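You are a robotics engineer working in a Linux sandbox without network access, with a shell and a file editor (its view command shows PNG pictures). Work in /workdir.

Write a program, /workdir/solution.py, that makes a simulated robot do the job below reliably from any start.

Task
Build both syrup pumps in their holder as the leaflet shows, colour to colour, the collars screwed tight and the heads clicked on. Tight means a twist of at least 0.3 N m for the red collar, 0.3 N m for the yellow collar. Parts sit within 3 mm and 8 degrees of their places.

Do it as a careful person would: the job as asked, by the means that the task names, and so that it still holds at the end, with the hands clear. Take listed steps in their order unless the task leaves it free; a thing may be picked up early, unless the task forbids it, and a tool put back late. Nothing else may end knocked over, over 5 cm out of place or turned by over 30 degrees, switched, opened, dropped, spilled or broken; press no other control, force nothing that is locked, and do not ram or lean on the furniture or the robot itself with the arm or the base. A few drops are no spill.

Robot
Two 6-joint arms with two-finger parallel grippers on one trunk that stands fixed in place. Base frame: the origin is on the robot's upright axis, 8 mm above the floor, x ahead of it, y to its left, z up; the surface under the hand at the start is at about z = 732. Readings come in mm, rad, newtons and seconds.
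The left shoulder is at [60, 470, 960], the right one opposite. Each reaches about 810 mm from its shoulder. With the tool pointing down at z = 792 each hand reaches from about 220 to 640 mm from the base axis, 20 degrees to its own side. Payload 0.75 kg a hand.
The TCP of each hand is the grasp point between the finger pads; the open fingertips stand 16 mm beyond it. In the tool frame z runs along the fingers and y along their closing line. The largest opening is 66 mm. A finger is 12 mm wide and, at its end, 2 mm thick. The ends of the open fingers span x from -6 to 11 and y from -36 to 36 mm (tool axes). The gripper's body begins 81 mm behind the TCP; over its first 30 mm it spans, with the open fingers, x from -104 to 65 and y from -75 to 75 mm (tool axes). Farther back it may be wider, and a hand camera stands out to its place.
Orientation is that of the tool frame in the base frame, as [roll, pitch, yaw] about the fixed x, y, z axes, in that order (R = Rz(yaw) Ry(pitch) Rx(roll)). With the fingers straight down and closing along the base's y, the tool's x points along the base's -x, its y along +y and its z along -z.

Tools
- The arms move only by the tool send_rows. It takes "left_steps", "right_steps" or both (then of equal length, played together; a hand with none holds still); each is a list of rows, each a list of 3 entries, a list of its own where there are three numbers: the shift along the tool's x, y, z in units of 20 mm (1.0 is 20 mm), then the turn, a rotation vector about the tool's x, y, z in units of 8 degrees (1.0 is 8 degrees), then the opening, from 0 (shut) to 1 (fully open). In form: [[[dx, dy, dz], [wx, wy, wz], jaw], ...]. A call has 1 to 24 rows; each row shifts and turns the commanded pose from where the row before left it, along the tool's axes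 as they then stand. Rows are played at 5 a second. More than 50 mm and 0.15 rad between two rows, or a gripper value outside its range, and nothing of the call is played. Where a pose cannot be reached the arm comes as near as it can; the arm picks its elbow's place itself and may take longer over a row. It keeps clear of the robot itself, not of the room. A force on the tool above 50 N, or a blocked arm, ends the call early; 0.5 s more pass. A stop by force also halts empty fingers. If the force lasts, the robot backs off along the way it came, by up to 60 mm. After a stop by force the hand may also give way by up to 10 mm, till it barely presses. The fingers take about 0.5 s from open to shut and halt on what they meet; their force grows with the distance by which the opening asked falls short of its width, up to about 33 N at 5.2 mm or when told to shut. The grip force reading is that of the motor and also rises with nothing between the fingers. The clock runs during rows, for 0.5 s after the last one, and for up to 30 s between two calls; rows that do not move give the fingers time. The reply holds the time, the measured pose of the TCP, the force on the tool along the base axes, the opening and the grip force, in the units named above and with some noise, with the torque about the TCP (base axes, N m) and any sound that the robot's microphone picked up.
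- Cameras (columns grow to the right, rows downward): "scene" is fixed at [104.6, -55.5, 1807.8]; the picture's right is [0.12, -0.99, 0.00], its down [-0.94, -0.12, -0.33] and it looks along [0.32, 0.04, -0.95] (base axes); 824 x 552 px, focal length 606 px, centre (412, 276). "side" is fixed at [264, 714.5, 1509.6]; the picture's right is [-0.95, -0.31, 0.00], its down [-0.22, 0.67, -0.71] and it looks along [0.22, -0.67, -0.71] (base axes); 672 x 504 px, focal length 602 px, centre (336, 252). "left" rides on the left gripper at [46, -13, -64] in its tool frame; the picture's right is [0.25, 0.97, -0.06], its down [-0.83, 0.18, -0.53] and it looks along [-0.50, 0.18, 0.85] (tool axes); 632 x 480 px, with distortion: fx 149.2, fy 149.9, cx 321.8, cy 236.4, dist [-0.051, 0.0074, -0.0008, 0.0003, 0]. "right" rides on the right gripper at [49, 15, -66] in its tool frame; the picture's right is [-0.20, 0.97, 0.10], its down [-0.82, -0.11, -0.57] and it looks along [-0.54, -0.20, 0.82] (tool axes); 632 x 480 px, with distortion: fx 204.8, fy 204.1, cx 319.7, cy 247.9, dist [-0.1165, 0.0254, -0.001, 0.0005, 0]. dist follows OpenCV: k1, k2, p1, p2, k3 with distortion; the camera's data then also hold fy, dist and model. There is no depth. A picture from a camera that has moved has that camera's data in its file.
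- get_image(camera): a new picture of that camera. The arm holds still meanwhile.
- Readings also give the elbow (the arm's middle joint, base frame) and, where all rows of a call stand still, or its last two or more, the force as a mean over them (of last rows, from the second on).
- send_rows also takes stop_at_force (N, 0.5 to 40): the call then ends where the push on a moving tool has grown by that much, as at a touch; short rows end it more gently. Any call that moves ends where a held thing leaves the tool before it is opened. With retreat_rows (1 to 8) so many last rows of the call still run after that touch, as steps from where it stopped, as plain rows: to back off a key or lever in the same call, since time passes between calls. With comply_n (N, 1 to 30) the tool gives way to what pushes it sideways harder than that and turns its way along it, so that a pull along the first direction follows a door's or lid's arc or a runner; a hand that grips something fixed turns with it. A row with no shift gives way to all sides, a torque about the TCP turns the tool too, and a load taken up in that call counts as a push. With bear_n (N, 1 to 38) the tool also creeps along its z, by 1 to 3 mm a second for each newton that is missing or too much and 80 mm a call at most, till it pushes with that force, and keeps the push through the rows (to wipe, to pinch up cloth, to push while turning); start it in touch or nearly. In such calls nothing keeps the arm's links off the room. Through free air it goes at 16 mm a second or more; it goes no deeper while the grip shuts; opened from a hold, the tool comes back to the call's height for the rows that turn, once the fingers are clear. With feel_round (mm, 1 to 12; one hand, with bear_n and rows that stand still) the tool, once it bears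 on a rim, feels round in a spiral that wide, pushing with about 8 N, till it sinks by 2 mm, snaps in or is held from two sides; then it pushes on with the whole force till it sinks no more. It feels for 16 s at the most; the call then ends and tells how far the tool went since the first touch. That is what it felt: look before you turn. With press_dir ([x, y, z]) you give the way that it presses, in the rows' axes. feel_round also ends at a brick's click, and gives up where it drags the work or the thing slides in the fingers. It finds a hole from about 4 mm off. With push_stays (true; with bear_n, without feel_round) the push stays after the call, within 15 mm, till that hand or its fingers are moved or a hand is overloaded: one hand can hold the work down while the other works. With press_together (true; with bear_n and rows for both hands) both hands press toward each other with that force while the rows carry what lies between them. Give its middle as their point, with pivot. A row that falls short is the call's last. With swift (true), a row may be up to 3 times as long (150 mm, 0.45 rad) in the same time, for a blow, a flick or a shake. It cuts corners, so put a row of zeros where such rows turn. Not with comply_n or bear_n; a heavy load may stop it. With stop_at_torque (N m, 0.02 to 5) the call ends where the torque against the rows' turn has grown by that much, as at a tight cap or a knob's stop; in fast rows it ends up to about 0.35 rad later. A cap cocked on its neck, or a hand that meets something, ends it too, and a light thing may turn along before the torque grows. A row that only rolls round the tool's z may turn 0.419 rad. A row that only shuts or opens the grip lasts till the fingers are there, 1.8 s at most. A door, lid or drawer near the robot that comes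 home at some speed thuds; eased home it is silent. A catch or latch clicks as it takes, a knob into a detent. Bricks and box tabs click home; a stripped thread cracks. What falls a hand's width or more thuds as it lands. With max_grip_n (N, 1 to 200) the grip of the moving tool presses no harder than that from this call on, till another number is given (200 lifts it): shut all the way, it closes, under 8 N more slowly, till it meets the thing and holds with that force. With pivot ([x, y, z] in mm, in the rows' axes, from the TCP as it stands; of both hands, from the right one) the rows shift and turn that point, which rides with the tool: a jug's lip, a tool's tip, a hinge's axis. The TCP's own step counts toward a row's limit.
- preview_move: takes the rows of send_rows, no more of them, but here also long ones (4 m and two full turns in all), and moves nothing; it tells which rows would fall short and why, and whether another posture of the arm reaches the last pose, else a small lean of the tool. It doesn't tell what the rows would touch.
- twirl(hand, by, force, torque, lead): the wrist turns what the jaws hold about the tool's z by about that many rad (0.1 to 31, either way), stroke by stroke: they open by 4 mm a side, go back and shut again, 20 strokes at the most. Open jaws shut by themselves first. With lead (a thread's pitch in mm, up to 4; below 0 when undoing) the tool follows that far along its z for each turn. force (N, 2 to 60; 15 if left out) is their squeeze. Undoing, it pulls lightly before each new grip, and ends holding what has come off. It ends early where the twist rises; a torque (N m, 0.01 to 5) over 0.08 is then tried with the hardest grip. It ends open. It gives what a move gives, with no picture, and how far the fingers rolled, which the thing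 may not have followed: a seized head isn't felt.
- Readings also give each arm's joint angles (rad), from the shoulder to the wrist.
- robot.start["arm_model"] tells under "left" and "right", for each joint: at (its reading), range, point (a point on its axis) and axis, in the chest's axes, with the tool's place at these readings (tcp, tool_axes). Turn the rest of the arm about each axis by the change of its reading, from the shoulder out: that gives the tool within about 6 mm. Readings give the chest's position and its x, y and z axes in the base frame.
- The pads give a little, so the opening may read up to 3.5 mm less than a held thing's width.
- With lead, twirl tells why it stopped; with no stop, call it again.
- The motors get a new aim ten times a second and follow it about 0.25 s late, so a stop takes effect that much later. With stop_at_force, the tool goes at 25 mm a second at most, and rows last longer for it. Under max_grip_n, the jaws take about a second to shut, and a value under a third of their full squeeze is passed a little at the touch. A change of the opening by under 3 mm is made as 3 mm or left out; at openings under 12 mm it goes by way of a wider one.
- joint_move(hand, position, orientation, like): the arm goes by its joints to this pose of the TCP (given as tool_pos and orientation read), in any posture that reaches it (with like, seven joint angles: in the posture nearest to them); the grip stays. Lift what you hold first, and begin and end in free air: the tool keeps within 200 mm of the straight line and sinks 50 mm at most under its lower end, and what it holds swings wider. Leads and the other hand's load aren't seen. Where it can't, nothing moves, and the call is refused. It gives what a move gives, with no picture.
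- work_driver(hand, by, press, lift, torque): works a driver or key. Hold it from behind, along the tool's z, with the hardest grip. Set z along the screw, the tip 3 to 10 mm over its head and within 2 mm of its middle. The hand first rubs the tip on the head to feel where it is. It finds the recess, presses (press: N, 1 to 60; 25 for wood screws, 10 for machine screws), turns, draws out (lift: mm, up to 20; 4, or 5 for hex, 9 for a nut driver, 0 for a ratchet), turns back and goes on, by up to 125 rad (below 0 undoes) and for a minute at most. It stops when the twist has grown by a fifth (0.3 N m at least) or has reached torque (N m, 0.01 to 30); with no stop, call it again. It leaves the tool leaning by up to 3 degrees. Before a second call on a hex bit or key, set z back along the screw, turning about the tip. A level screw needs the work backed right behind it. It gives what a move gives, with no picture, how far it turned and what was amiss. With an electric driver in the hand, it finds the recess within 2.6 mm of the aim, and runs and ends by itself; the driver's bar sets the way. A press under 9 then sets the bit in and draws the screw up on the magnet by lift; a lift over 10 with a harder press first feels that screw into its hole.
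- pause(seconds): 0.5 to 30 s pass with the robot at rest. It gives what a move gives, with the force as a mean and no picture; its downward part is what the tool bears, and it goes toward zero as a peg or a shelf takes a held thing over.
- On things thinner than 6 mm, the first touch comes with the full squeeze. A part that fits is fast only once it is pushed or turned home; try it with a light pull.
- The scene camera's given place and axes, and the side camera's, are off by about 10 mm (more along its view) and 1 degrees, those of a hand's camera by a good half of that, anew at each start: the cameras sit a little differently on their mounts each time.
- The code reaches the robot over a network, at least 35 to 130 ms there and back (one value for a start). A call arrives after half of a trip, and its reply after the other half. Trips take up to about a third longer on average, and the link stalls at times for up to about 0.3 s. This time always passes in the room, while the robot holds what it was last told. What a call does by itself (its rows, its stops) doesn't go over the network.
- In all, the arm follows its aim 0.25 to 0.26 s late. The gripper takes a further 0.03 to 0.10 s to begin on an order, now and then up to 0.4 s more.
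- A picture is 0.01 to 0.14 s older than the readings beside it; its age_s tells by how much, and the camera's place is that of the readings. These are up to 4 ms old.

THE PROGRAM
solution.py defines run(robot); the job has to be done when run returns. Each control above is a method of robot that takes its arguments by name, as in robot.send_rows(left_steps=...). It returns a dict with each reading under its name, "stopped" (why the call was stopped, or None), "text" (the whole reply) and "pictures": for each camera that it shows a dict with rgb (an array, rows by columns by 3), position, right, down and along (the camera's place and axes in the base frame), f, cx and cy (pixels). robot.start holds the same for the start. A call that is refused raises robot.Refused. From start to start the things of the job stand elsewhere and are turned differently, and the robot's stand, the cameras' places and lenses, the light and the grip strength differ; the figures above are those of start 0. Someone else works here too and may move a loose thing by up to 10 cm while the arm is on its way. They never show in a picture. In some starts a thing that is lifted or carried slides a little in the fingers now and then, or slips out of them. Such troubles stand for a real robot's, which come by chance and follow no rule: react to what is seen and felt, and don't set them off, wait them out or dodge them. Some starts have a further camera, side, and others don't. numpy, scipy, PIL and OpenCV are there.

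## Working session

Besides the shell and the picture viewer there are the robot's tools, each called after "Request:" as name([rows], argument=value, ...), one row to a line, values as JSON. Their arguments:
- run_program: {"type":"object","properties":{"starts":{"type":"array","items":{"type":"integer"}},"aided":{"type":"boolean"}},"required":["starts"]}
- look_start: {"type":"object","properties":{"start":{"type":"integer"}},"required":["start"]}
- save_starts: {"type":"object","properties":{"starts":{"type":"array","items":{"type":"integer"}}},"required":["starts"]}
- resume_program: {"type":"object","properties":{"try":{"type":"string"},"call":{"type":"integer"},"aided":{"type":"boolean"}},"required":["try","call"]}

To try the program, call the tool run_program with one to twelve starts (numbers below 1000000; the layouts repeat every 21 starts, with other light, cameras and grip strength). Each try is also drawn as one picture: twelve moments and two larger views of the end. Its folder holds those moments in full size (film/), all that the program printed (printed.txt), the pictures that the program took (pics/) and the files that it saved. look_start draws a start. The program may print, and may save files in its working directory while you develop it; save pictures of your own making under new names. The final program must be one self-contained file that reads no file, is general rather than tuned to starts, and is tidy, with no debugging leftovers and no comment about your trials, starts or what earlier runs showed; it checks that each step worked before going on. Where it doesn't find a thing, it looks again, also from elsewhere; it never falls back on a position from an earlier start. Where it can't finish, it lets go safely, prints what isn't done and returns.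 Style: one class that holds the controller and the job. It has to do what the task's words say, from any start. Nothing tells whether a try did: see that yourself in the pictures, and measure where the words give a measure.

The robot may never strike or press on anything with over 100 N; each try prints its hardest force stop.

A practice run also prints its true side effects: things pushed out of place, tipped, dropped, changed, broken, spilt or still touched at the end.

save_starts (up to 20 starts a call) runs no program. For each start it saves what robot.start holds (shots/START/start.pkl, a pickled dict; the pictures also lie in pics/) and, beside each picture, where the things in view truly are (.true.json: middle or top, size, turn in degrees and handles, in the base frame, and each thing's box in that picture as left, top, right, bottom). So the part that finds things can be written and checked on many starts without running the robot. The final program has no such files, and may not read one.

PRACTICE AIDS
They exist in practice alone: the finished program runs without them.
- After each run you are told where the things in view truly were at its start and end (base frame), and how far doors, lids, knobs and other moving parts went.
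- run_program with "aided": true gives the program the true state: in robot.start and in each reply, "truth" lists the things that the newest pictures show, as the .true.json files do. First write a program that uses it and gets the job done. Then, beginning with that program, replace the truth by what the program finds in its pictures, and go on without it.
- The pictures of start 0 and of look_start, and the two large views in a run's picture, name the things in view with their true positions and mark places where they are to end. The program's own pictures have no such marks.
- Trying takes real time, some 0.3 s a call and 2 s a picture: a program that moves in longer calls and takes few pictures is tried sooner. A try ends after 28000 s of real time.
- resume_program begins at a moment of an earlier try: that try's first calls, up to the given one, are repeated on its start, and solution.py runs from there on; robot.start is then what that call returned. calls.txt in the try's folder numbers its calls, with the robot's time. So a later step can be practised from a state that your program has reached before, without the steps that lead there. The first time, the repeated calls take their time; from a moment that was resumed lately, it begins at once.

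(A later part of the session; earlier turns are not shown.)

```bash
cd /workdir && cat src/30* src/35*
```

```text
# ---------------------------------------------------------------- drawing and matching

FINE = 2                                                     # rays per pixel, each way
HUES = ('blue', 'red', 'yellow', 'wood', 'dark', 'pale', 'table')
UNSEEN, EXPLAINED = 7, 8                                     # a further index, and a flag on one
OPPONENT = np.array([[1 / 3, 1 / 3, 1 / 3], [0.6, -0.6, 0], [0.3, 0.3, -0.6]])


def make_lens(picture):
    height, width = picture['rgb'].shape[:2]
    lens = Record(size=np.array([width, height]), dist=np.array(picture.get('dist', np.zeros(5))),
                  focal=np.array([picture['f'], picture.get('fy', picture['f'])]),
                  centre=np.array([picture['cx'], picture['cy']]) - 0.5)
    grid = np.stack(np.meshgrid(np.arange(width), np.arange(height)), -1).reshape(-1, 2)
    rays = unproject(lens, grid).reshape(height, width, 3).astype(F32)
    lens.rays = cv2.resize(rays, None, fx=FINE, fy=FINE)
    lens.widest = 1.1 * (rays[..., :2] ** 2).sum(-1).max()
    return lens


def given_pose(picture):
    """The camera pose that a picture's data state."""
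    left, _, right = np.linalg.svd(np.c_[picture['right'], picture['down'], picture['along']])
    pose = shift(picture['position'])
    pose[:3, :3] = left @ right
    return pose


def unproject(lens, pixels):
    flat = ((pixels - lens.centre) / lens.focal).reshape(-1, 1, 2)
    flat = cv2.undistortPointsIter(flat, np.eye(3), lens.dist, None, None, (1, 25, 0))[:, 0]
    return np.c_[flat, np.ones(len(flat))]


def project(lens, points):
    depth = np.maximum(points[..., 2], 0.01)
    x, y = points[..., 0] / depth, points[..., 1] / depth
    shrink = np.sqrt(lens.widest / np.maximum(x * x + y * y, lens.widest))
    x, y = x * shrink, y * shrink
    k1, k2, p1, p2, k3 = lens.dist
    r = x * x + y * y
    gain = 1 + r * (k1 + r * (k2 + r * k3))
    return np.stack([x * gain + 2 * p1 * x * y + p2 * (r + 2 * x * x),
                     y * gain + 2 * p2 * x * y + p1 * (r + 2 * y * y)],
                    -1) * lens.focal + lens.centre


def pixel_box(lens, points, margin):
    """The pixels that a convex set of points in the camera's frame can cover."""
    if points[:, 2].max() < 3:
        return np.zeros(2, int), np.zeros(2, int)
    pixels = project(lens, chords(points, 7) if np.ptp(points, axis=0).max()
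                     > 0.3 * points[:, 2].min() else points)
    return (np.clip(pixels.min(0) - margin, 0, lens.size).astype(int),
            np.clip(pixels.max(0) + margin + 1, 0, lens.size).astype(int))


def sample(image, pixels):
    return cv2.remap(image, pixels.astype(F32), None, cv2.INTER_LINEAR,
                     borderMode=cv2.BORDER_REPLICATE)


def develop(rgb, lens, camera):
    """A picture in opponent colours at a standard brightness, and the table's colour in it."""
    few = rgb[::4, ::4].reshape(-1, 3) + 1.0
    rays = lens.rays[::4 * FINE, ::4 * FINE].reshape(-1, 3) @ camera[:3, :3].T
    spots = camera[:2, 3] + rays[:, :2] * camera[2, 3] / np.maximum(-rays[:, 2:], 1e-3)
    on_table = (abs(spots - (550, 0)) < (320, 600)).all(1)
    few = few[on_table] if on_table.sum() > 100 else few
    few = few[few[:, 2] >= 0.5 * np.percentile(few[:, 2], 70)]
    blueness = few[:, 2] / few[:, 0]
    table = np.median(few[blueness >= np.percentile(blueness, 85) - 0.08], 0)
    gain = 95 / table.mean()
    return cv2.GaussianBlur(cv2.transform(rgb * F32(gain), OPPONENT), (0, 0), 0.6), table * gain


def classify(image, table):
    """The index in HUES of each pixel, judged against the table's colour."""
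    rgb = np.maximum(cv2.transform(image, inverse(OPPONENT * table)), 0)
    red, green, blue = cv2.split(np.log(rgb + 0.1))
    warm, pink, light = red - blue, red - green, (red + green + blue) / 3
    return np.argmax([warm < -0.17, (pink > 0.35) & (pink > 0.65 * warm),
                      (warm > 0.5) & (pink < 0.33 * warm), warm > 0.5,
                      light < np.where(warm > 0.04, -0.4, -0.7), warm > 0.12, warm <= 0.12],
                     0).astype(np.uint8)


def gradients(image):
    return np.dstack([cv2.Sobel(image, -1, 1, 0, scale=1 / 8),
                      cv2.Sobel(image, -1, 0, 1, scale=1 / 8)])


def cast_hull(solid, eye, rays, up):
    near = np.zeros(rays.shape[:2], F32)
    far, facing = near + np.inf, near.copy()
    for plane in solid.planes:
        slope, gap = rays @ plane[:3], -(eye @ plane[:3] + plane[3])
        depth = gap / slope
        depth[~(depth > 0)] = np.inf
        if gap < 0:
            facing[depth > near] = plane[:3] @ up
            np.maximum(near, depth, out=near)
        else:
            np.minimum(far, depth, out=far)
    near[(near >= far) | (near == 0)] = np.inf
    return near, facing


def cast_sphere(solid, eye, rays, up):
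    a, b = (rays * rays).sum(-1), rays @ eye
    depth = (-b - np.sqrt(b * b - a * (eye @ eye - solid.radius ** 2))) / a
    return np.where(depth > 0, depth, np.inf), (eye @ up + depth * (rays @ up)) / solid.radius


def cast_tube(solid, eye, rays, up):
    x, y, z = cv2.split(rays)
    flat = x * x + y * y + F32(1e-12)
    closest, miss = -(x * eye[0] + y * eye[1]) / flat, (x * eye[1] - y * eye[0]) ** 2 / flat

    def wall(radius, side):
        depth = closest + side * np.sqrt((F32(radius ** 2) - miss) / flat)
        height = eye[2] + depth * z
        return np.where((height >= solid.bottom) & (height <= solid.top) & (depth > 0),
                        depth, np.inf)

    near = wall(solid.radius, -1)
    facing = ((eye[0] + near * x) * up[0] + (eye[1] + near * y) * up[1]) / F32(solid.radius)
    if not solid.bottom <= eye[2] <= solid.top:
        level, side = (solid.top, 1) if eye[2] > solid.top else (solid.bottom, -1)
        depth = (F32(level) - eye[2]) / z
        square = miss + flat * (depth - closest) ** 2
        hit = (square <= solid.radius ** 2) & (square >= solid.bore ** 2) & (depth > 0)
        near[hit], facing[hit] = depth[hit], side * up[2]
    if solid.bore:
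        depth = wall(solid.bore, 1)
        hit = depth < near
        near[hit], facing[hit] = depth[hit], -1
    return near, facing


def draw(view, items, up, low, high):
    """Ray-casts items (model, pose in the camera's frame, size) over a box of a view's pixels."""
    rays = view.lens.rays[FINE * low[1]:FINE * high[1], FINE * low[0]:FINE * high[0]]
    depth = np.full(rays.shape[:2], np.inf, F32)
    owner = np.full(rays.shape[:2], -1, np.int8)
    rgb = np.empty(rays.shape, F32)
    rgb[:] = TABLE_PAINT
    casters = {'hull': cast_hull, 'sphere': cast_sphere, 'tube': cast_tube}

    def window(points):
        start, end = (np.clip(pixel_box(view.lens, points, 2), low, high) - low) * FINE
        return np.s_[start[1]:end[1], start[0]:end[0]] if (end > start).all() else None

    for index, (shape, pose, size) in enumerate(items):
        if len(shape.solids) > 1 and window(apply(pose, size * shape.box)) is None:
            continue
        for solid in shape.solids:
            part = window(apply(pose, size * solid.points))
            if part is None:
                continue
            axes = pose[:3, :3] @ solid.pose[:3, :3]
            eye = -apply(pose, size * solid.pose[:3, 3]) @ axes / size
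            with np.errstate(all='ignore'):
                near, facing = casters[solid.form](solid, eye.astype(F32),
                                                   cv2.transform(rays[part], axes.T / size),
                                                   (up @ axes).astype(F32))
            hit = near < depth[part]
            depth[part][hit], owner[part][hit] = near[hit], index
            rgb[part][hit] = np.outer(0.72 + 0.28 * facing[hit], F32(PAINT[solid.paint]))
    image = cv2.transform(cv2.resize(rgb, tuple(high - low), interpolation=cv2.INTER_AREA),
                          OPPONENT * view.table / TABLE_PAINT)
    return Record(low=low, depth=depth, owner=owner, rgb=rgb,
                  image=cv2.GaussianBlur(image, (0, 0), 0.9))


def outlines(lens, drawing, count):
    """For each of the first items of a drawing, points on its unhidden edges (or None)."""
    depth, owner, rgb = drawing.depth, drawing.owner, drawing.rgb
    height, width = depth.shape
    found = []
    for dy, dx in ((0, 1), (1, 0)):
        step = cv2.transform(cv2.absdiff(rgb[dy:, dx:], rgb[:height - dy, :width - dx]),
                             np.ones((1, 3)))
        y, x = np.nonzero(step > 25)
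        behind = depth[y, x] > depth[y + dy, x + dx]
        shade = ((owner[y, x] == owner[y + dy, x + dx])
                 & (step[y, x] < 0.7 * (rgb[y, x] + rgb[y + dy, x + dx]).sum(1) / 2))
        found.append(np.c_[x + dx * behind, y + dy * behind, x + dx / 2, y + dy / 2, shade])
    found = np.random.default_rng(0).permutation(np.vstack(found))
    found = found[((found[:, :2] > 6 * FINE)
                   & (found[:, :2] < np.array([width, height]) - 7 * FINE)).all(1)]
    columns, rows = found[:, :2].astype(int).T
    slopes = gradients(drawing.image)
    result = []
    for index in range(count):
        mine = np.flatnonzero(owner[rows, columns] == index)
        x, y = columns[mine], rows[mine]
        free = np.ones(len(mine), bool)
        for dx, dy in itertools.product((-3 * FINE, 0, 3 * FINE), repeat=2):
            other = owner[y + dy, x + dx]
            free &= (other == index) | (depth[y + dy, x + dx] > depth[y, x] - 3)
        chosen = mine[free][:240]
        if len(chosen) < 16:
            result.append(None)
            continue
        pixels = (found[chosen, 2:4] + 0.5) / FINE - 0.5
        gx, gy = np.split(sample(slopes, pixels[None])[0], 2, axis=1)
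        angle = 0.5 * np.arctan2(2 * (gx * gy).sum(1), (gx * gx - gy * gy).sum(1))
        pixels = pixels + drawing.low
        result.append(Record(
            pixels=pixels, normals=np.c_[np.cos(angle), np.sin(angle)], slopes=np.c_[gx, gy],
            points=unproject(lens, pixels) * depth[rows[chosen], columns[chosen], None],
            trust=1 - 0.75 * found[chosen, 4], length=free.sum() / FINE / 1.27))
    return result


def likely_shifts(image, outline, radius):
    """The few shifts at which an outline fits a picture best, each with its score."""
    spots = np.round(outline.pixels[:110]).astype(int)
    low, high = spots.min(0) - radius, spots.max(0) + radius + 1
    field = gradients(sample(image, np.dstack(np.meshgrid(*map(np.arange, low, high)))))
    field /= np.sqrt((field * field).sum(2, keepdims=True) + 16)
    strength = norm(outline.slopes[:110], axis=1) + 1e-6
    weights = np.minimum(strength, 12) * outline.trust[:110]
    span = 2 * radius + 1
    score = sum(field[y:y + span, x:x + span] @ (slope * weight) for (x, y), slope, weight
                in zip(spots - low - radius, outline.slopes, weights / weights.sum() / strength))
    y, x = np.nonzero((score >= cv2.dilate(score, np.ones((5, 5)))) & (score > 0.2))
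    return [(np.array([x[k], y[k]]) - radius, score[y[k], x[k]])
            for k in np.argsort(-score[y, x])[:4]]


def agreeing_shifts(options, spread, worths):
    """Chooses at most one shift for each outline so that they suit their joint covariance."""
    pairs = [(k, offset, worths[k] * (score - 0.2))
             for k, shifts in enumerate(options) for offset, score in shifts]
    best_total, best = 0, {}
    for seed in sorted(pairs, key=lambda pair: -pair[2])[:6]:
        mean, cover, chosen, total, left = np.zeros(len(spread)), spread, {}, 0, [seed]
        while left:
            gains = []
            for k, offset, worth in left:
                own = slice(2 * k, 2 * k + 2)
                distance = (offset - mean[own]) @ np.linalg.solve(cover[own, own],
                                                                  offset - mean[own])
                gains.append(worth - distance / 2 if distance < 20 else -1)
            if max(gains) <= 0:
                break
            k, offset, _ = left[np.argmax(gains)]
            own = slice(2 * k, 2 * k + 2)
            gain = cover[:, own] @ inverse(cover[own, own])
            mean, cover = mean + gain @ (offset - mean[own]), cover - gain @ cover[own]
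            chosen[k], total = offset, total + max(gains)
            left = [pair for pair in pairs if pair[0] not in chosen]
        if total > best_total:
            best_total, best = total, chosen
    return best


def edge_offsets(image, drawing, outline, offset, reach):
    """How far along its normal each drawn edge point is seen, and how alike it looks there."""
    half, steps = 5, int(2 * reach)
    along = outline.normals[:, None, ::-1] * (-1, 1)

    def profile(source, pixels, extent):
        line = (pixels[:, None] + (np.arange(-extent, extent + 2)[:, None] - 0.5) / 2
                * outline.normals[:, None])
        return np.diff(sum(sample(source, line + k * along) for k in (-1, 0, 1)), axis=1) / 1.5

    drawn = profile(drawing.image, outline.pixels - drawing.low, half)
    seen = np.lib.stride_tricks.sliding_window_view(
        profile(image, outline.pixels + offset, half + steps), 2 * half + 1, axis=1)
    taper = np.hanning(2 * half + 3)[1:-1].astype(F32) / (half + 1)
    energy = np.einsum('njc,j->n', drawn * drawn, taper)[:, None] + 1e-6
    alike = (np.einsum('njc,nkcj->nk', drawn * taper[:, None], seen)
             / np.sqrt(energy * (np.einsum('nkcj,j->nk', seen * seen, taper) + 4 + energy / 20)))
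    before, here, after = alike[:, :-2], alike[:, 1:-1], alike[:, 2:]
    places = np.arange(1 - steps, steps)
    peaks = np.where((here >= before) & (here >= after), here, 0)
    best = np.arange(len(alike)), np.argmax(peaks - 0.1 * (places / steps) ** 2, 1)
    fraction = (before - after)[best] / np.minimum(2 * (before + after - 2 * here)[best], -1e-6)
    quality = np.clip((peaks[best] - 0.4) / 0.4, 0, 1)
    return ((places[best[1]] + np.clip(fraction, -1, 1)) / 2 + outline.normals @ offset, quality,
            np.minimum(np.sqrt(energy[:, 0]) / 8, 1) * outline.trust)


def pixel_rates(lens, points, directions, origin):
    """How pixels move along directions as a thing shifts, turns and grows before the camera."""
    here = project(lens, points)
    rates = np.stack([((project(lens, points + 0.01 * axis) - here) * directions).sum(1) * 100
                      for axis in (X, Y, Z)], 1)
    return np.c_[rates, np.cross(points, rates), ((points - origin) * rates).sum(1)]


# ---------------------------------------------------------------- the job

ORDER = ('bottle', 'barrel', 'ball', 'spring', 'plunger', 'collar', 'head')
SCALED = ORDER + ('holder', 'rack')
# grip, width: where the pads hold a part.  period: the turn after which it is the same again.
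PARTS = {
    'bottle': Record(grip=87.5, width=32, period=90),
    'barrel': Record(grip=96, width=24, period=0),
    'ball': Record(grip=6, width=12, period=0),
    'spring': Record(grip=22, width=17, period=0),
    'plunger': Record(grip=37, width=10, period=0),
    'collar': Record(grip=10, width=41, period=0),
    'head': Record(grip=15, width=28, period=360)}
# hue (None: its colour), height: what gives a thing away.  rests: the pitches at which it can rest.
LOOKS = {
    'holder': Record(hue='pale', height=8, rests=(0,), yaws=range(-20, 21, 5)),
    'rack': Record(hue='wood', height=9, rests=(0,), yaws=range(0, 360, 6)),
    'leaflet': Record(hue='pale', height=5, rests=(0,), yaws=range(-30, 31, 3)),
    'bottle': Record(hue=None, height=50, rests=(0, 90), yaws=range(0, 90, 18)),
    'collar': Record(hue=None, height=15, rests=(0, 90, 180), yaws=(0,)),
    'head': Record(hue=None, height=15, rests=(0, 180), yaws=range(0, 360, 15)),
    'barrel': Record(hue='pale', height=70, rests=(0, 86, 180), yaws=(0,)),
    'plunger': Record(hue='dark', height=10, rests=(0, 95), yaws=(0,)),
    'ball': Record(hue='blue', height=6, rests=(0,), yaws=(0,)),
    'spring': Record(hue='pale', height=15, rests=(0, 90), yaws=(0,))}
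GRID_CELL = 3
GRID = np.dstack(np.meshgrid(np.arange(180, 940, GRID_CELL), np.arange(-750, 800, GRID_CELL)))
ARM_PLAY = np.repeat((0.35, 0.0012), 3)                      # what the encoders can't resolve
HEADINGS, TILTS = np.radians(np.arange(0, 360, 10)), np.radians(np.arange(-20, 81, 5))
MAP_CORNER, MAP_CELL, MAP_SIZE = np.array([0, -900]), 2, np.array([550, 950])
MARGINS = np.array([0, 2, 4, 6, 10, 16, 24, 32])
PLATFORM = corners((-50, -640, 0), (185, 640, 105))


def fill(image, cells, value):
    cv2.fillConvexPoly(image, cv2.convexHull(np.round(cells).astype(np.int32)), value)


def footprint_filter(clouds):
    """A filter that answers to the ground that these clouds cover, against a border round it."""
    half = int(abs(np.vstack(clouds)[:, :2]).max() / GRID_CELL) + 6
    inside = np.zeros((2 * half + 1,) * 2, F32)
    for cloud in clouds:
        fill(inside, cloud[:, :2] / GRID_CELL + half, 1)
    border = cv2.dilate(inside, np.ones((9, 9))) - cv2.dilate(inside, np.ones((3, 3)))
    return inside / inside.sum() - 0.7 * border / border.sum()


def room_around(relief, points):
    """The widest margin at which a whole cloud of points stays above a height map."""
    cells = np.clip((points[..., :2] - MAP_CORNER) / MAP_CELL + 0.5, 0, MAP_SIZE - 1).astype(int)
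    above = (relief[cells[..., 1], cells[..., 0]] < points[..., 2:]).all(-2)
    return np.r_[-20, MARGINS][above.sum(-1)]
```

```bash
cd /workdir && cat src/40*
```

```text
class PumpBuilder:
    """The controller and the job."""

    def __init__(self, robot):
        self.robot = robot
        self.scale = 1.0
        self.cover = np.array([[0.05 ** 2]])
        self.nodes = []
        self.things = []
        self.missing = [
            self.add_node(np.eye(4), np.zeros(6), kind=kind, arm=None, pump=None,
                          colour=colour if looks.hue is None or kind == 'holder' else None)
            for kind, looks in LOOKS.items()
            for colour in COLOURS[:1 if kind in ('holder', 'leaflet') else 2]]
        self.lenses = {}
        self.mounts = {}
        self.stand = self.add_node(shift(-738 * Z), [0, 0, 9, 0, 0, 0])
        self.arms = {hand: self.make_arm(hand) for hand in SHOULDERS}
        self.take_readings(robot.start)
        for name in ('scene', *SHOULDERS):
            picture = (robot.start['pictures'].get(name)
                       or robot.get_image(camera=name)['pictures'][name])
            self.lenses[name] = make_lens(picture)
            if name in self.arms:
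                pose, spread = inverse(self.arms[name].read) @ given_pose(picture), (5, 0.01)
            else:
                pose, spread = given_pose(picture), (11, 0.018)
            self.mounts[name] = self.add_node(pose, np.repeat(spread, 3), given=pose)

    def make_arm(self, hand):
        errors = [self.add_node(np.eye(4), np.r_[[5 if k == 0 else 0.6] * 3,
                                                 0.003 + 0.04 * np.eye(3)[axis]])
                  for k, (_, axis) in enumerate(JOINTS)]
        return Record(hand=hand, side=np.sign(SHOULDERS[hand][1]), errors=errors, held=None,
                      command=None, aim=None, trim=np.zeros(6), way=np.zeros(6), opening=66)

    def take_readings(self, reply):
        self.reply = reply
        for hand, arm in self.arms.items():
            arm.read = shift(reply[f'{hand}_tool_pos'])
            arm.read[:3, :3] = Rotation.from_euler('xyz', reply[f'{hand}_orientation']).as_matrix()
            angles = np.delete(reply[f'{hand}_joint angles'], 2)
            angles[[0, 3, 5]] *= -arm.side
            arm.joints = sharpened(angles, inverse(shift(SHOULDERS[hand])) @ arm.read, 150)
            arm.width = reply[f'{hand}_grip_width']
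            arm.force = np.array(reply[f'{hand}_contact_force'])
            arm.torque = np.array(reply[f'{hand}_wrist_torque'])

    # ------------------------------------------------------------ the filter

    def add_node(self, pose, spread, **fields):
        """A pose that the filter estimates; its error is a twist in its own frame."""
        count = len(self.cover)
        self.cover = np.pad(self.cover, (0, 6))
        node = Record(slot=slice(count, count + 6), pose=pose, **fields)
        self.cover[node.slot, node.slot] = np.diag(np.square(spread))
        self.nodes.append(node)
        return node

    def put(self, thing, pose, shifts, turns):
        """Starts a thing's estimate afresh."""
        thing.pose = pose
        self.cover[thing.slot] = self.cover[:, thing.slot] = 0
        self.loosen([thing], shifts, turns)

    def loosen(self, things, shifts, turns, about=None):
        """Lets things have moved as one, about the first one's foot or in the frame given."""
        about = shift(self.pose_of(things[0])[:3, 3]) if about is None else about
        carry = np.zeros((len(self.cover), 6))
        for thing in things:
            carry[thing.slot] = adjoint(inverse(self.pose_of(thing)) @ about)
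        spread = np.r_[np.broadcast_to(shifts, 3), np.broadcast_to(turns, 3)]
        self.cover += carry * spread ** 2 @ carry.T

    def remember(self):
        return self.scale, self.cover.copy(), [node.pose for node in self.nodes]

    def recall(self, state):
        self.scale, self.cover = state[0], state[1].copy()
        for node, pose in zip(self.nodes, state[2]):
            node.pose = pose

    def follow(self, links):
        """The pose at the end of a chain of fixed poses and nodes, and its rates by the state."""
        pose, rates = np.eye(4), np.zeros((6, len(self.cover)))
        for link in links:
            if isinstance(link, Record):
                pose = pose @ link.pose
                rates[:, link.slot] = adjoint(pose)
            else:
                pose = pose @ link
        return pose, rates

    def arm_chain(self, arm, joints=None):
        if arm is None:
            return []
        links = [self.stand, shift(SHOULDERS[arm.hand])]
        for (offset, axis), error, angle in zip(JOINTS, arm.errors,
                                                arm.joints if joints is None else joints):
            links += [offset, error, turn(axis, angle)]
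        return links + [FLANGE]

    def tool(self, arm, joints=None):
        """Where the tool truly is at these joint readings, or at the present ones."""
        return self.follow(self.arm_chain(arm, joints))[0]

    def pose_of(self, thing):
        return thing.pose if thing.arm is None else self.tool(thing.arm) @ thing.pose

    def hand_over(self, thing, arm):
        """From now on the thing rides with this arm, or with none."""
        pose, rates = self.follow(self.arm_chain(thing.arm) + [thing])
        parent, parent_rates = self.follow(self.arm_chain(arm))
        change = np.eye(len(self.cover))
        change[thing.slot] = adjoint(inverse(pose)) @ (rates - parent_rates)
        self.cover = change @ self.cover @ change.T
        if thing.arm:
            thing.arm.held = None
        thing.pose, thing.arm = inverse(parent) @ pose, arm
        if arm:
            arm.held = thing

    def nudge(self, step):
        self.scale *= 1 + step[0]
        for node in self.nodes:
            node.pose = node.pose @ twist(step[node.slot])

    # ------------------------------------------------------------ looking

    def snap(self, camera):
        picture = self.robot.get_image(camera=camera)['pictures'][camera]
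        if camera in self.arms:
            tool = given_pose(picture) @ inverse(self.mounts[camera].given)
            self.arms[camera].joints = sharpened(self.arms[camera].joints,
                                                 inverse(shift(SHOULDERS[camera])) @ tool, 1500)
        view = Record(camera=camera, lens=self.lenses[camera],
                      joints={hand: arm.joints for hand, arm in self.arms.items()},
                      widths={hand: arm.width for hand, arm in self.arms.items()})
        view.image, view.table = develop(picture['rgb'], view.lens, self.camera_pose(view))
        view.hues = classify(view.image, view.table)
        return view

    def camera_pose(self, view):
        return self.follow(self.camera_chain(view))[0]

    def camera_chain(self, view):
        arm = self.arms.get(view.camera)
        carrier = self.arm_chain(arm, view.joints[arm.hand]) if arm else [self.stand]
        return carrier + [self.mounts[view.camera]]

    def hand_pieces(self, arm, width):
        """(kind, side, pose in the tool's frame) of the pieces of a hand."""
        return [(kind, side, shift(side * width / 2 * Y))
                for kind in ('finger', 'knuckle') for side in (1, -1)] + [
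            ('palm', None, np.eye(4)), ('camera', None, shift(self.mounts[arm.hand].pose[:3, 3]))]

    def robot_pieces(self, view):
        pieces = []
        for hand, arm in self.arms.items():
            links = link_poses(view.joints[hand])
            listed = self.hand_pieces(arm, view.widths[hand])
            listed.append(('forearm', None, inverse(links[-1]) @ links[2]))
            pieces += [Record(slot=(hand, kind, side), kind=kind, colour=side, pose=pose, arm=arm)
                       for kind, side, pose in listed[:4 if hand == view.camera else None]]
        return pieces

    def sight(self, view, wanted, whole=False):
        """Draws what a view should show; gives the drawing and the wanted things' outlines."""
        camera, camera_rates = self.follow(self.camera_chain(view))
        to_camera = inverse(camera)
        carriers = {hand: self.follow(self.arm_chain(arm, view.joints[hand]))
                    for hand, arm in self.arms.items()}
        others = [thing for thing in self.things + self.robot_pieces(view)
                  if all(thing.slot != one.slot for one in wanted)]
        items = [(model(thing.kind, thing.colour),
                  to_camera @ (carriers[thing.arm.hand][0] if thing.arm else np.eye(4))
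                  @ thing.pose, self.size_of(thing)) for thing in wanted + others]
        boxes = np.array([pixel_box(view.lens, apply(pose, size * shape.box), 10)
                          for shape, pose, size in items[:len(wanted)]]
                         + [((0, 0), view.lens.size * whole)])
        boxes = boxes[(boxes[:, 1] - boxes[:, 0]).min(1) > 14]
        if not len(boxes):
            return None, []
        drawing = draw(view, items, camera[2, :3], boxes[:, 0].min(0), boxes[:, 1].max(0))
        seen = []
        for index, outline in enumerate(outlines(view.lens, drawing, len(wanted))):
            if outline is None or outline.length < 14:
                continue
            thing = wanted[index]
            carrier, rates = carriers[thing.arm.hand] if thing.arm else self.follow([])
            if isinstance(thing.slot, slice):
                rates = rates + self.follow([carrier, thing])[1]
            grows = np.eye(1, len(self.cover)) * (thing.kind in SCALED)
            outline.rates = np.r_[adjoint(to_camera) @ (rates - camera_rates), grows]
            outline.play = np.zeros((7, 12))
            for k, (hand, arm) in enumerate(self.arms.items()):
                share = (thing.arm is arm) - (view.camera == hand)
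                outline.play[:6, 6 * k:6 * k + 6] = (adjoint(to_camera @ carriers[hand][0])
                                                     * ARM_PLAY * share)
            outline.thing, outline.index, outline.origin = thing, index, items[index][1][:3, 3]
            outline.drawing = drawing
            outline.zoom = view.lens.focal[0] / outline.points[:, 2].mean()
            seen.append(outline)
        return drawing, seen

    def size_of(self, thing):
        return self.scale if thing.kind in SCALED else 1

    def expected_spread(self, seen):
        rates = np.vstack([outline.rates for outline in seen])
        play = np.vstack([outline.play for outline in seen])
        return rates, rates @ self.cover @ rates.T + play @ play.T

    def coarse_shifts(self, view, seen):
        """The shift of each outline in the picture, as far as they agree with each other."""
        rates = block_diag(*[pixel_rates(view.lens, np.tile(outline.points.mean(0), (2, 1)),
                                         np.eye(2), outline.origin) for outline in seen])
        spread = rates @ self.expected_spread(seen)[1] @ rates.T
        widths = np.sqrt(np.diag(spread).reshape(-1, 2).max(1))
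        spread += np.diag(np.repeat(1 + np.minimum(0.2 * widths, 2), 2) ** 2)
        options = [likely_shifts(view.image, outline, int(min(3 * width + 4, 64)))
                   for outline, width in zip(seen, widths)]
        return agreeing_shifts(options, spread,
                               [np.clip(outline.length / 4, 15, 40) for outline in seen])

    def absorb(self, view, wanted):
        """Fits the state to a view.  Gives the outlines in sight, each with its score (0 to 1)."""
        drawing, seen = self.sight(view, wanted)
        shifts = self.coarse_shifts(view, seen) if seen else {}
        results = {outline.index: outline for outline in seen}
        for outline in seen:
            outline.score = 0
        offsets = {seen[k].index: offset for k, offset in shifts.items()}
        total, shrink = np.zeros(len(self.cover)), 0
        for reach in (4, 3, 3, 2.5, 2.5, 2.5):
            seen = [outline for outline in seen if outline.index in offsets]
            if not seen:
                self.nudge(-total)
                return list(results.values())
            for outline in seen:
                outline.offsets, outline.quality, outline.strength = edge_offsets(
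                    view.image, drawing, outline, offsets[outline.index],
                    reach * np.clip(outline.zoom, 1, 3 if reach > 3 else 1.5))
                outline.guess = outline.normals @ offsets[outline.index]
                results[outline.index] = outline
            estimate, shrink, moved = self.fit_edges(view, seen, total)
            self.nudge(estimate - total)
            total = estimate
            if moved < 1.2:
                break
            offsets = {outline.index: np.zeros(2) for outline in seen}
            drawing, seen = self.sight(view, wanted)
        self.cover -= (shrink + shrink.T) / 2
        matched = [outline for outline in results.values() if outline.score]
        unmatched = [outline.thing for outline in results.values() if not outline.score]
        if matched and unmatched and reach < 4:
            return matched + self.absorb(view, unmatched)
        return list(results.values())

    def fit_edges(self, view, seen, total):
        """One robust Kalman step: the state's change, its covariance's, and the pixels moved."""
        rates, spread = self.expected_spread(seen)
        so_far = (rates @ total).reshape(-1, 7)
        for outline in seen:
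            outward = ((outline.pixels - outline.pixels.mean(0)) * outline.normals).sum(1)
            outline.rows = pixel_rates(view.lens, outline.points, outline.normals, outline.origin)
            outline.noise = np.hypot(0.45, 0.35 * outline.zoom)
            outline.biases = outline.noise * np.c_[0.35 * outline.normals, 0.6 * np.sign(outward)]
            outline.misfit = outline.offsets - outline.guess
        for softness in (4, 2.5, 1.6, 1.3):
            blocks, pulls = [], []
            for outline, done in zip(seen, so_far):
                weights = (outline.quality * outline.strength / outline.noise ** 2
                           / (1 + (outline.misfit / softness / outline.noise) ** 2) ** 2
                           * min(outline.length / 4, 60) / len(outline.pixels))
                if softness < 2:
                    weights = weights * np.clip((outline.score - 0.2) / 0.25, 0, 1) ** 2
                weighted = outline.biases.T * weights
                outline.unbias = outline.biases @ np.linalg.solve(
                    weighted @ outline.biases + np.eye(3), weighted)
                weighted = (outline.rows - outline.unbias @ outline.rows).T * weights
                blocks.append(weighted @ outline.rows)
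                pulls.append(weighted @ (outline.offsets + outline.rows @ done))
            information = block_diag(*blocks)
            blend = inverse(np.eye(len(spread)) + information @ spread)
            pull = blend @ np.concatenate(pulls)
            moved = 0
            for outline, change in zip(seen, (spread @ pull).reshape(-1, 7) - so_far):
                left = outline.offsets - outline.rows @ change
                outline.misfit = left - outline.unbias @ left
                outline.score = np.average(
                    outline.quality * np.exp(-0.5 * (left / (2 * outline.noise)) ** 2),
                    weights=outline.strength)
                moved = max(moved, np.percentile(abs(outline.rows @ change), 90))
        gain = self.cover @ rates.T
        return gain @ pull, gain @ blend @ information @ gain.T, moved
```

```bash
cd /workdir && cat src/45*
```

```text
    # ------------------------------------------------------------ finding

    def calibrate(self, views):
        """Fits a hand's first views.  They can lock on wrongly, so each gets a turn to lead."""
        start, best_score, best = self.remember(), -1, None
        for lead in range(len(views)):
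            self.recall(start)
            scores = [outline.score for view in views[lead:] + views[:lead]
                      for outline in self.absorb(view, self.landmarks() + self.fingers(view))
                      if outline.thing.kind != 'finger']
            if sum(scores) / (len(scores) + 1) > best_score:
                best_score, best = sum(scores) / (len(scores) + 1), self.remember()
            if best_score > 0.62:
                break
        self.recall(best)

    def landmarks(self):
        return [thing for thing in self.things if thing.kind != 'leaflet']

    def fingers(self, view):
        return [piece for piece in self.robot_pieces(view)
                if piece.kind == 'finger' and piece.arm.hand == view.camera]

    def forget(self, thing):
        if thing.arm:
            self.hand_over(thing, None)
        thing.pump = None
        self.things.remove(thing)
        self.missing = sorted(self.missing + [thing], key=lambda one: one.slot.start)

    def search(self, views, things):
        """Looks for missing things in the parts of these views that nothing known explains."""
        for view in views:
            view.hues %= EXPLAINED
            self.explain(view, self.sight(view, [], whole=True)[0])
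        for thing in things:
            self.things.append(thing)
            (self.missing if self.find(thing, views) else self.things).remove(thing)

    def explain(self, view, drawing):
        if drawing is not None:
            drawn, seen = self.hues_of(view, drawing)
            for hue in range(HUES.index('table')):
                near = cv2.dilate(np.uint8(drawn == hue), np.ones((7, 7)))
                seen[(seen == hue) & (near > 0)] += EXPLAINED

    def hues_of(self, view, drawing):
        (x, y), (height, width) = drawing.low, drawing.image.shape[:2]
        return classify(drawing.image, view.table), view.hues[y:y + height, x:x + width]

    def likeness(self, view, outline):
        """The share of a thing's drawn pixels that are seen in their hue."""
        drawn, seen = self.hues_of(view, outline.drawing)
        own = outline.drawing.owner[::FINE, ::FINE] == outline.index
        return ((drawn == seen) + 0.6 * (drawn + EXPLAINED == seen))[own].sum() / max(own.sum(), 1)

    def find(self, thing, views):
        """Tries the likely poses of a thing, and keeps the one that the views bear out best."""
        start, best_score, best = self.remember(), 0.27 if len(views) > 1 else 0.55, None
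        reach = 5 + model(thing.kind, thing.colour).radius / 8
        for pose in self.likely_poses(thing, views):
            if thing.kind == 'leaflet':                      # only an obstacle, of no known size
                thing.pose = pose
                return 1
            if best_score > 0.6 and norm((pose - best[0])[:2, 3]) > 60:
                continue
            lean = 0.004 if abs(pose[2, 2]) > 0.5 else 0.05
            self.put(thing, pose, (reach, reach, 0.4 + 20 * lean), (lean, lean, 0.15))
            handicap = 0.06 * (pose[2, 2] < 0.5)
            score = self.confirm(thing, views, best_score + handicap) - handicap
            if score > best_score and not self.overlaps(thing):
                best_score, best = score, (pose, self.remember())
            self.recall(start)
        if best is None:
            return 0
        self.recall(best[1])
        for view in views:
            self.explain(view, self.sight(view, [thing])[0])
        return best_score

    def confirm(self, thing, views, needed):
        """Fits a thing to the views, the best first, as long as its mean score can still do."""
        total = weight = 0
        for view in sorted(views, key=lambda view: -self.worth(view, thing)):
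            for outline in self.absorb(view, [thing]):
                share = min(outline.length / 40, 1)
                total += share * outline.score * np.sqrt(self.likeness(view, outline))
                weight += share
            if total + 0.7 < needed * weight:
                break
        return total / max(weight, min(len(views), 2))

    def middle_of(self, thing):
        return apply(self.pose_of(thing),
                     self.size_of(thing) * model(thing.kind, thing.colour).middle)

    def overlaps(self, thing):
        return any(norm(self.middle_of(thing) - self.middle_of(other)) < 11
                   for other in self.things if other is not thing and other.kind in PARTS)

    def worth(self, view, thing):
        """How large a view shows a thing; little if its hue isn't there."""
        spot = apply(thing.pose, LOOKS[thing.kind].height * self.scale * Z)
        camera = self.camera_pose(view)
        hue = self.hues_at(view, spot[None, None])[0, 0]
        there = hue == HUES.index(LOOKS[thing.kind].hue or thing.colour)
        return (hue != UNSEEN) * (0.3 + there) * view.lens.focal[0] / norm(spot - camera[:3, 3])

    def hues_at(self, view, points):
        """The hues in which a view shows an array of points; UNSEEN outside the picture."""
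        local = apply(inverse(self.camera_pose(view)), points)
        return cv2.remap(view.hues, project(view.lens, local).astype(F32), None, cv2.INTER_NEAREST,
                         borderValue=UNSEEN)

    def ground(self, thing):
        """The height at which a thing would rest in each cell of the search grid."""
        heights = np.zeros(GRID.shape[:2], F32)
        for base in self.all_of('holder') + self.all_of('rack') if thing.kind in PARTS else ():
            solids = model(base.kind, base.colour).solids
            for solid in solids[:2 if (base.kind, thing.kind) == ('rack', 'ball') else 1]:
                cloud = apply(base.pose, self.scale * solid.points)
                fill(heights, (cloud[:, :2] - GRID[0, 0]) / GRID_CELL,
                     self.scale * solid.points[:, 2].max())
        return heights

    def search_area(self, thing):
        if thing.kind == 'holder' or not self.all_of('holder'):
            return (abs(GRID - (520, 0)) < (160, 400)).all(-1)

        def within(frame, low, high):
            local = (GRID - frame[:2, 3]) @ frame[:2, :2]
            return ((local > low) & (local < high)).all(-1)

        if thing.kind == 'leaflet':
            return within(self.table_frame(), (150, -500), (420, 500))
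        area = within(self.table_frame(), (-400, -700), (400, 700)) & (GRID[..., 0] > 212)
        for leaflet in self.all_of('leaflet'):
            area &= ~within(leaflet.pose, (25, -240), (400, 240))
        return area

    def table_frame(self):
        holder = self.all_of('holder')[0].pose
        return shift(holder[:3, 3]) @ turn(2, wrap(yaw_of(holder), np.pi))

    def likely_poses(self, thing, views):
        """Poses at which the views agree that the thing's hue fills its footprint."""
        looks, shape, size = LOOKS[thing.kind], model(thing.kind, thing.colour), self.size_of(thing)
        ground, area, ranked = self.ground(thing), self.search_area(thing), []
        for pitch in looks.rests[:len(views)]:
            rest = turn(1, np.radians(pitch)) @ shift(-size * shape.middle)
            lowest = min(apply(rest, size * solid.points)[:, 2].min() for solid in shape.solids)
            rest[2, 3] -= lowest / (1.08 if pitch % 180 and thing.kind != 'bottle' else 1)
            points = np.dstack([GRID, ground + apply(rest, looks.height * size * Z)[2]])
            hues = np.array([self.hues_at(view, points) for view in views])
            asked = (hues < UNSEEN).sum(0) + 0.3 * (hues > UNSEEN).sum(0)
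            share = F32((hues == HUES.index(looks.hue or thing.colour)).sum(0)
                        / np.maximum(asked, 0.7 + 0.3 * len(views)))
            poses = turn(2, np.radians(range(0, 360, 20) if pitch % 180 else looks.yaws)) @ rest
            votes = area * np.array([cv2.filter2D(share, -1, footprint_filter(
                [apply(pose, size * solid.points) for solid in shape.solids])) for pose in poses])
            for _ in range(4):
                cell = np.unravel_index(votes.max(0).argmax(), area.shape)
                here = votes[:, cell[0], cell[1]]
                ranked += [(here[k], shift(*GRID[cell], ground[cell]) @ poses[k])
                           for k in np.argsort(-here)[:5 if thing.kind == 'bottle' else 3]]
                votes[:, norm(GRID - GRID[cell], axis=2) < 0.5 * shape.radius + 10] = 0
        ranked.sort(key=lambda entry: -entry[0])
        return [pose for vote, pose in ranked if vote > max(0.06, 0.35 * ranked[0][0])]
```

```bash
cd /workdir && cat src/50*
```

```text
    # ------------------------------------------------------------ moving

    def shoulder(self, arm):
        return self.stand.pose @ shift(SHOULDERS[arm.hand]) @ arm.errors[0].pose

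    def postures(self, arm, tools):
        """Rough joint angles for an array of tool poses, and which of them are in easy reach."""
        joints = solve_joints(inverse(self.shoulder(arm)) @ tools)
        return joints, ((joints > JOINT_LOW) & (joints < JOINT_HIGH)).all(-1)

    def joints_for(self, arm, tool):
        """The joint readings at which the tool truly has this pose."""
        joints = goal = self.postures(arm, tool)[0]
        for _ in range(4):
            joints = joints + wrap(goal - self.postures(arm, self.tool(arm, joints))[0])
        return joints

    def take_command(self, arm):
        """Rows count from the last command; this makes it a known one without moving the arm."""
        arm.aim, arm.way, arm.trim = arm.joints, np.zeros(6), np.zeros(6)
        arm.command = link_poses(arm.aim + joint_lag(arm.aim, arm.way))[-1]
        self.take_readings(self.robot.joint_move(
            hand=arm.hand, position=(arm.command[:3, 3] + SHOULDERS[arm.hand]).tolist(),
            orientation=Rotation.from_matrix(arm.command[:3, :3]).as_euler('xyz').tolist()))

    def play(self, arm, path, **options):
        """Sends the arm through joint readings, one row each, making up for its lag."""
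        for start in range(0, len(path), 24):
            rows = []
            for joints in path[start:start + 24]:
                change = joints - arm.aim
                arm.aim, arm.way = joints, np.where(abs(change) > 2e-4, np.sign(change), arm.way)
                command = link_poses(joints + joint_lag(joints, arm.way) + arm.trim)[-1]
                step, arm.command = untwist(inverse(arm.command) @ command), command
                rows.append([(step[:3] / 20).tolist(), (step[3:] / np.radians(8)).tolist(),
                             float(arm.opening / 66)])
            self.take_readings(self.robot.send_rows(**{f'{arm.hand}_steps': rows}, **options))
            if self.reply['stopped']:
                self.take_command(arm)
                return False
        return True

    def set_jaws(self, arm, opening, **options):
        arm.opening = np.clip(opening, 0, 66)
        self.play(arm, [arm.aim], **options)

    def rebase(self, arm):
        """Takes where the arm has got to as its aim, keeping the command as it is."""
        arm.trim, arm.aim = arm.trim + arm.aim - arm.joints, arm.joints

    def line(self, arm, start, end, step):
        gap = untwist(inverse(start) @ end)
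        count = int(np.ceil(max(norm(gap[:3]), 250 * norm(gap[3:]), 0.01) / step))
        return [self.joints_for(arm, pose)
                for pose in between(start, end, np.arange(1, count + 1) / count)]

    def glide(self, arm, tool, step=5):
        """A straight move that eases to its end."""
        path = [arm.aim] + self.line(arm, self.tool(arm, arm.aim), tool, 8)
        return self.play(arm, paced(path, step))

    def correct(self, arm, point, gains):
        """Trims the command by shares of how far a point of the tool is off its aim."""
        error = apply(self.tool(arm, arm.aim), point) - apply(self.tool(arm), point)
        step = np.linalg.solve(jacobian(arm.joints, point),
                               np.r_[np.clip(error, -6, 6) * gains, 0, 0, 0])
        if abs(step[0]) > 6e-4:
            arm.way[0] = np.sign(step[0])
        arm.trim = arm.trim + step

    def sink(self, arm, tool, point=PAD):
        """Goes on down to a pose, making up for the error that the way down has left so far."""
        self.correct(arm, point, (0.8, 0.8, 0.9))
        return self.glide(arm, tool, 7)

    def settle(self, arm, tool, point=PAD, tolerance=0.6):
        """Corrects the command until a point of the tool is right over where it should be."""
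        tool = shift((apply(self.tool(arm, arm.aim), point) - apply(tool, point)) * Z) @ tool
        for _ in range(4):
            if norm((apply(tool, point) - apply(self.tool(arm), point))[:2]) < tolerance:
                break
            self.correct(arm, point, (0.9, 0.9, 0))
            arm.aim = self.joints_for(arm, tool)
            self.play(arm, [arm.aim])

    def travel(self, arm, tool, opening=None, ignore=()):
        """Moves through free air to a pose, over the things and clear of the other arm."""
        path = self.route(arm, tool, ignore)
        if path is None:
            self.rest(self.other(arm))
            path = self.route(arm, tool, ignore)
        if path is None:
            raise RuntimeError(f'the {arm.hand} arm finds no free way')
        if opening is not None:
            arm.opening = min(opening, 66)
        arm.trim = arm.trim * 0.3
        return self.play(arm, paced(path, 24 if arm.held else 36))

    def other(self, arm):
        return self.arms['left' if arm.hand == 'right' else 'right']

    def rest(self, arm):
        home = shift(270, 500 * arm.side, 290) @ attitude(0, 0.1)
        path = self.route(arm, home)
        if path is not None and norm(self.tool(arm)[:3, 3] - home[:3, 3]) > 30:
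            self.play(arm, paced(path, 24 if arm.held else 36))

    # ------------------------------------------------------------ planning

    def relief(self, ignore=()):
        """A height map of what stands on the table, widened by each of the margins."""
        clouds = [PLATFORM] + [
            apply(thing.pose, self.size_of(thing) * solid.points) for thing in self.things
            if thing.arm is None and thing not in ignore
            for solid in model(thing.kind, thing.colour).solids]
        clouds += [apply(holder.pose, corners((-900, 740 * side, 0), (900, 1500 * side, 900)))
                   for holder in self.all_of('holder') for side in (1, -1)]
        heights = np.zeros(MAP_SIZE[::-1], np.int16)
        for cloud in sorted(clouds, key=lambda points: points[:, 2].max()):
            fill(heights, (cloud[:, :2] - MAP_CORNER) / MAP_CELL, round(cloud[:, 2].max()))
        layers = [heights]
        for growth in np.diff(MARGINS) // MAP_CELL:
            disc = cv2.getStructuringElement(cv2.MORPH_ELLIPSE, (2 * growth + 1,) * 2)
            layers.append(cv2.dilate(layers[-1], disc))
        return np.dstack(layers)

    def all_of(self, kind):
        return [thing for thing in self.things if thing.kind == kind]

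    def clouds(self, arm, tools, width, loaded=False):
        """Points of the fingers (with their load) and of the rest of the arm at tool poses."""
        pieces = [apply(pose, skin(kind, side))
                  for kind, side, pose in self.hand_pieces(arm, width)]
        load = [apply(arm.held.pose, self.scale * skin(arm.held.kind, arm.held.colour))
                ] if loaded and arm.held else []
        forearms = self.shoulder(arm) @ link_poses(self.postures(arm, tools)[0])[2]
        return (apply(tools, np.vstack(pieces[:2] + load)),
                np.concatenate([apply(tools, np.vstack(pieces[2:])),
                                apply(forearms, skin('forearm'))], -2))

    def clearance(self, arm, tools, width, relief, loaded=False):
        """The sideways room around the arm at tool poses; negative where it collides."""
        fingers, body = self.clouds(arm, tools, width, loaded)
        return np.minimum(room_around(relief, fingers + Z), room_around(relief, body - 4 * Z) - 2)

    def gap_to_other(self, arm, tools, others=None):
        other = self.other(arm)
        theirs = self.clouds(other, self.tool(other) if others is None else others, 66, True)
        mine = self.clouds(arm, tools, 66, True)
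        tree = cKDTree(np.concatenate(theirs, -2).reshape(-1, 3))
        return tree.query(np.concatenate(mine, -2), distance_upper_bound=80)[0].min(-1)

    def route(self, arm, goal, ignore=()):
        """Joint readings along the lowest way to a pose that leaves room, or None."""
        start, relief = self.tool(arm, arm.aim), self.relief(ignore)
        ends, width = np.array([start, goal]), arm.width if arm.held else 66
        least_gap = min(45, self.gap_to_other(arm, start) - 3)
        end_room = np.minimum(self.clearance(arm, ends, width, relief, True), 16)
        best_room, best = -1, None
        for level in (0, 130, 180, 230, 280, 340):
            rises = np.maximum(level - ends[:, 2, 3], 0)
            tops = [self.raised(arm, pose, rise) for pose, rise in zip(ends, rises)]
            first, last = (self.joints_for(arm, pose) for pose in tops)
            across = np.linspace(first, last, int(abs(last - first).max() / 0.04) + 2)
            up, down = self.line(arm, start, tops[0], 20), self.line(arm, tops[1], goal, 20)
            path = np.array([arm.aim, *up, *across, *down])
            tools = np.array([self.tool(arm, joints) for joints in path])
            if (abs(np.diff(path, axis=0)).max() > 0.5
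                    or self.gap_to_other(arm, tools).min() < least_gap):
                continue
            to_ends = norm(tools[:, None, :3, 3] - ends[:, :3, 3], axis=2)
            tools[:, 2, 3] -= np.minimum(to_ends.min(1) / 3, 20)
            wanted = np.minimum((end_room + to_ends / 4).min(1) - 7, 20)
            spare = (self.clearance(arm, tools, width, relief, True) - wanted).min()
            if spare >= 0:
                return path
            if spare + 12 > best_room:
                best_room, best = spare + 12, path
        return best

    def raised(self, arm, tool, rise):
        """The pose lifted, and drawn toward the shoulder as far as the reach asks for."""
        inward = (self.shoulder(arm)[:3, 3] - tool[:3, 3]) * (1, 1, 0)
        options = np.array([shift(rise * (Z + pull * inward / norm(inward))) @ tool
                            for pull in (0, 0.15, 0.3, 0.5, 0.8)])
        return options[np.argmax(self.postures(arm, options)[0][:, 2] > JOINT_LOW[2])]

    def merits(self, arm, tools, width, relief, rise):
        """How good each tool pose is to work at, coming down by rise; -inf where it won't do."""
        joints, usable = self.postures(arm, tools)
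        above, usable_above = self.postures(arm, shift(rise * Z) @ tools)
        usable &= usable_above & (tools[..., 2, 2] < -0.1)
        room = np.full(usable.shape, -1.0)
        room[usable] = self.clearance(arm, tools[usable], width, relief)
        elbow, wrist = np.moveaxis(np.minimum(joints, above)[..., [2, 4]], -1, 0)
        merit = (-12 / np.maximum(room + 1, 1) - 8 * np.maximum(1 - elbow, 0) ** 2
                 - 8 * np.maximum(0.65 - wrist, 0) ** 2 - 0.3 * joints[..., 3] ** 2
                 - 0.1 * joints[..., 5] ** 2 - 3 * (1 + tools[..., 2, 2]))
        return np.where(room >= 0, merit, -np.inf)
```

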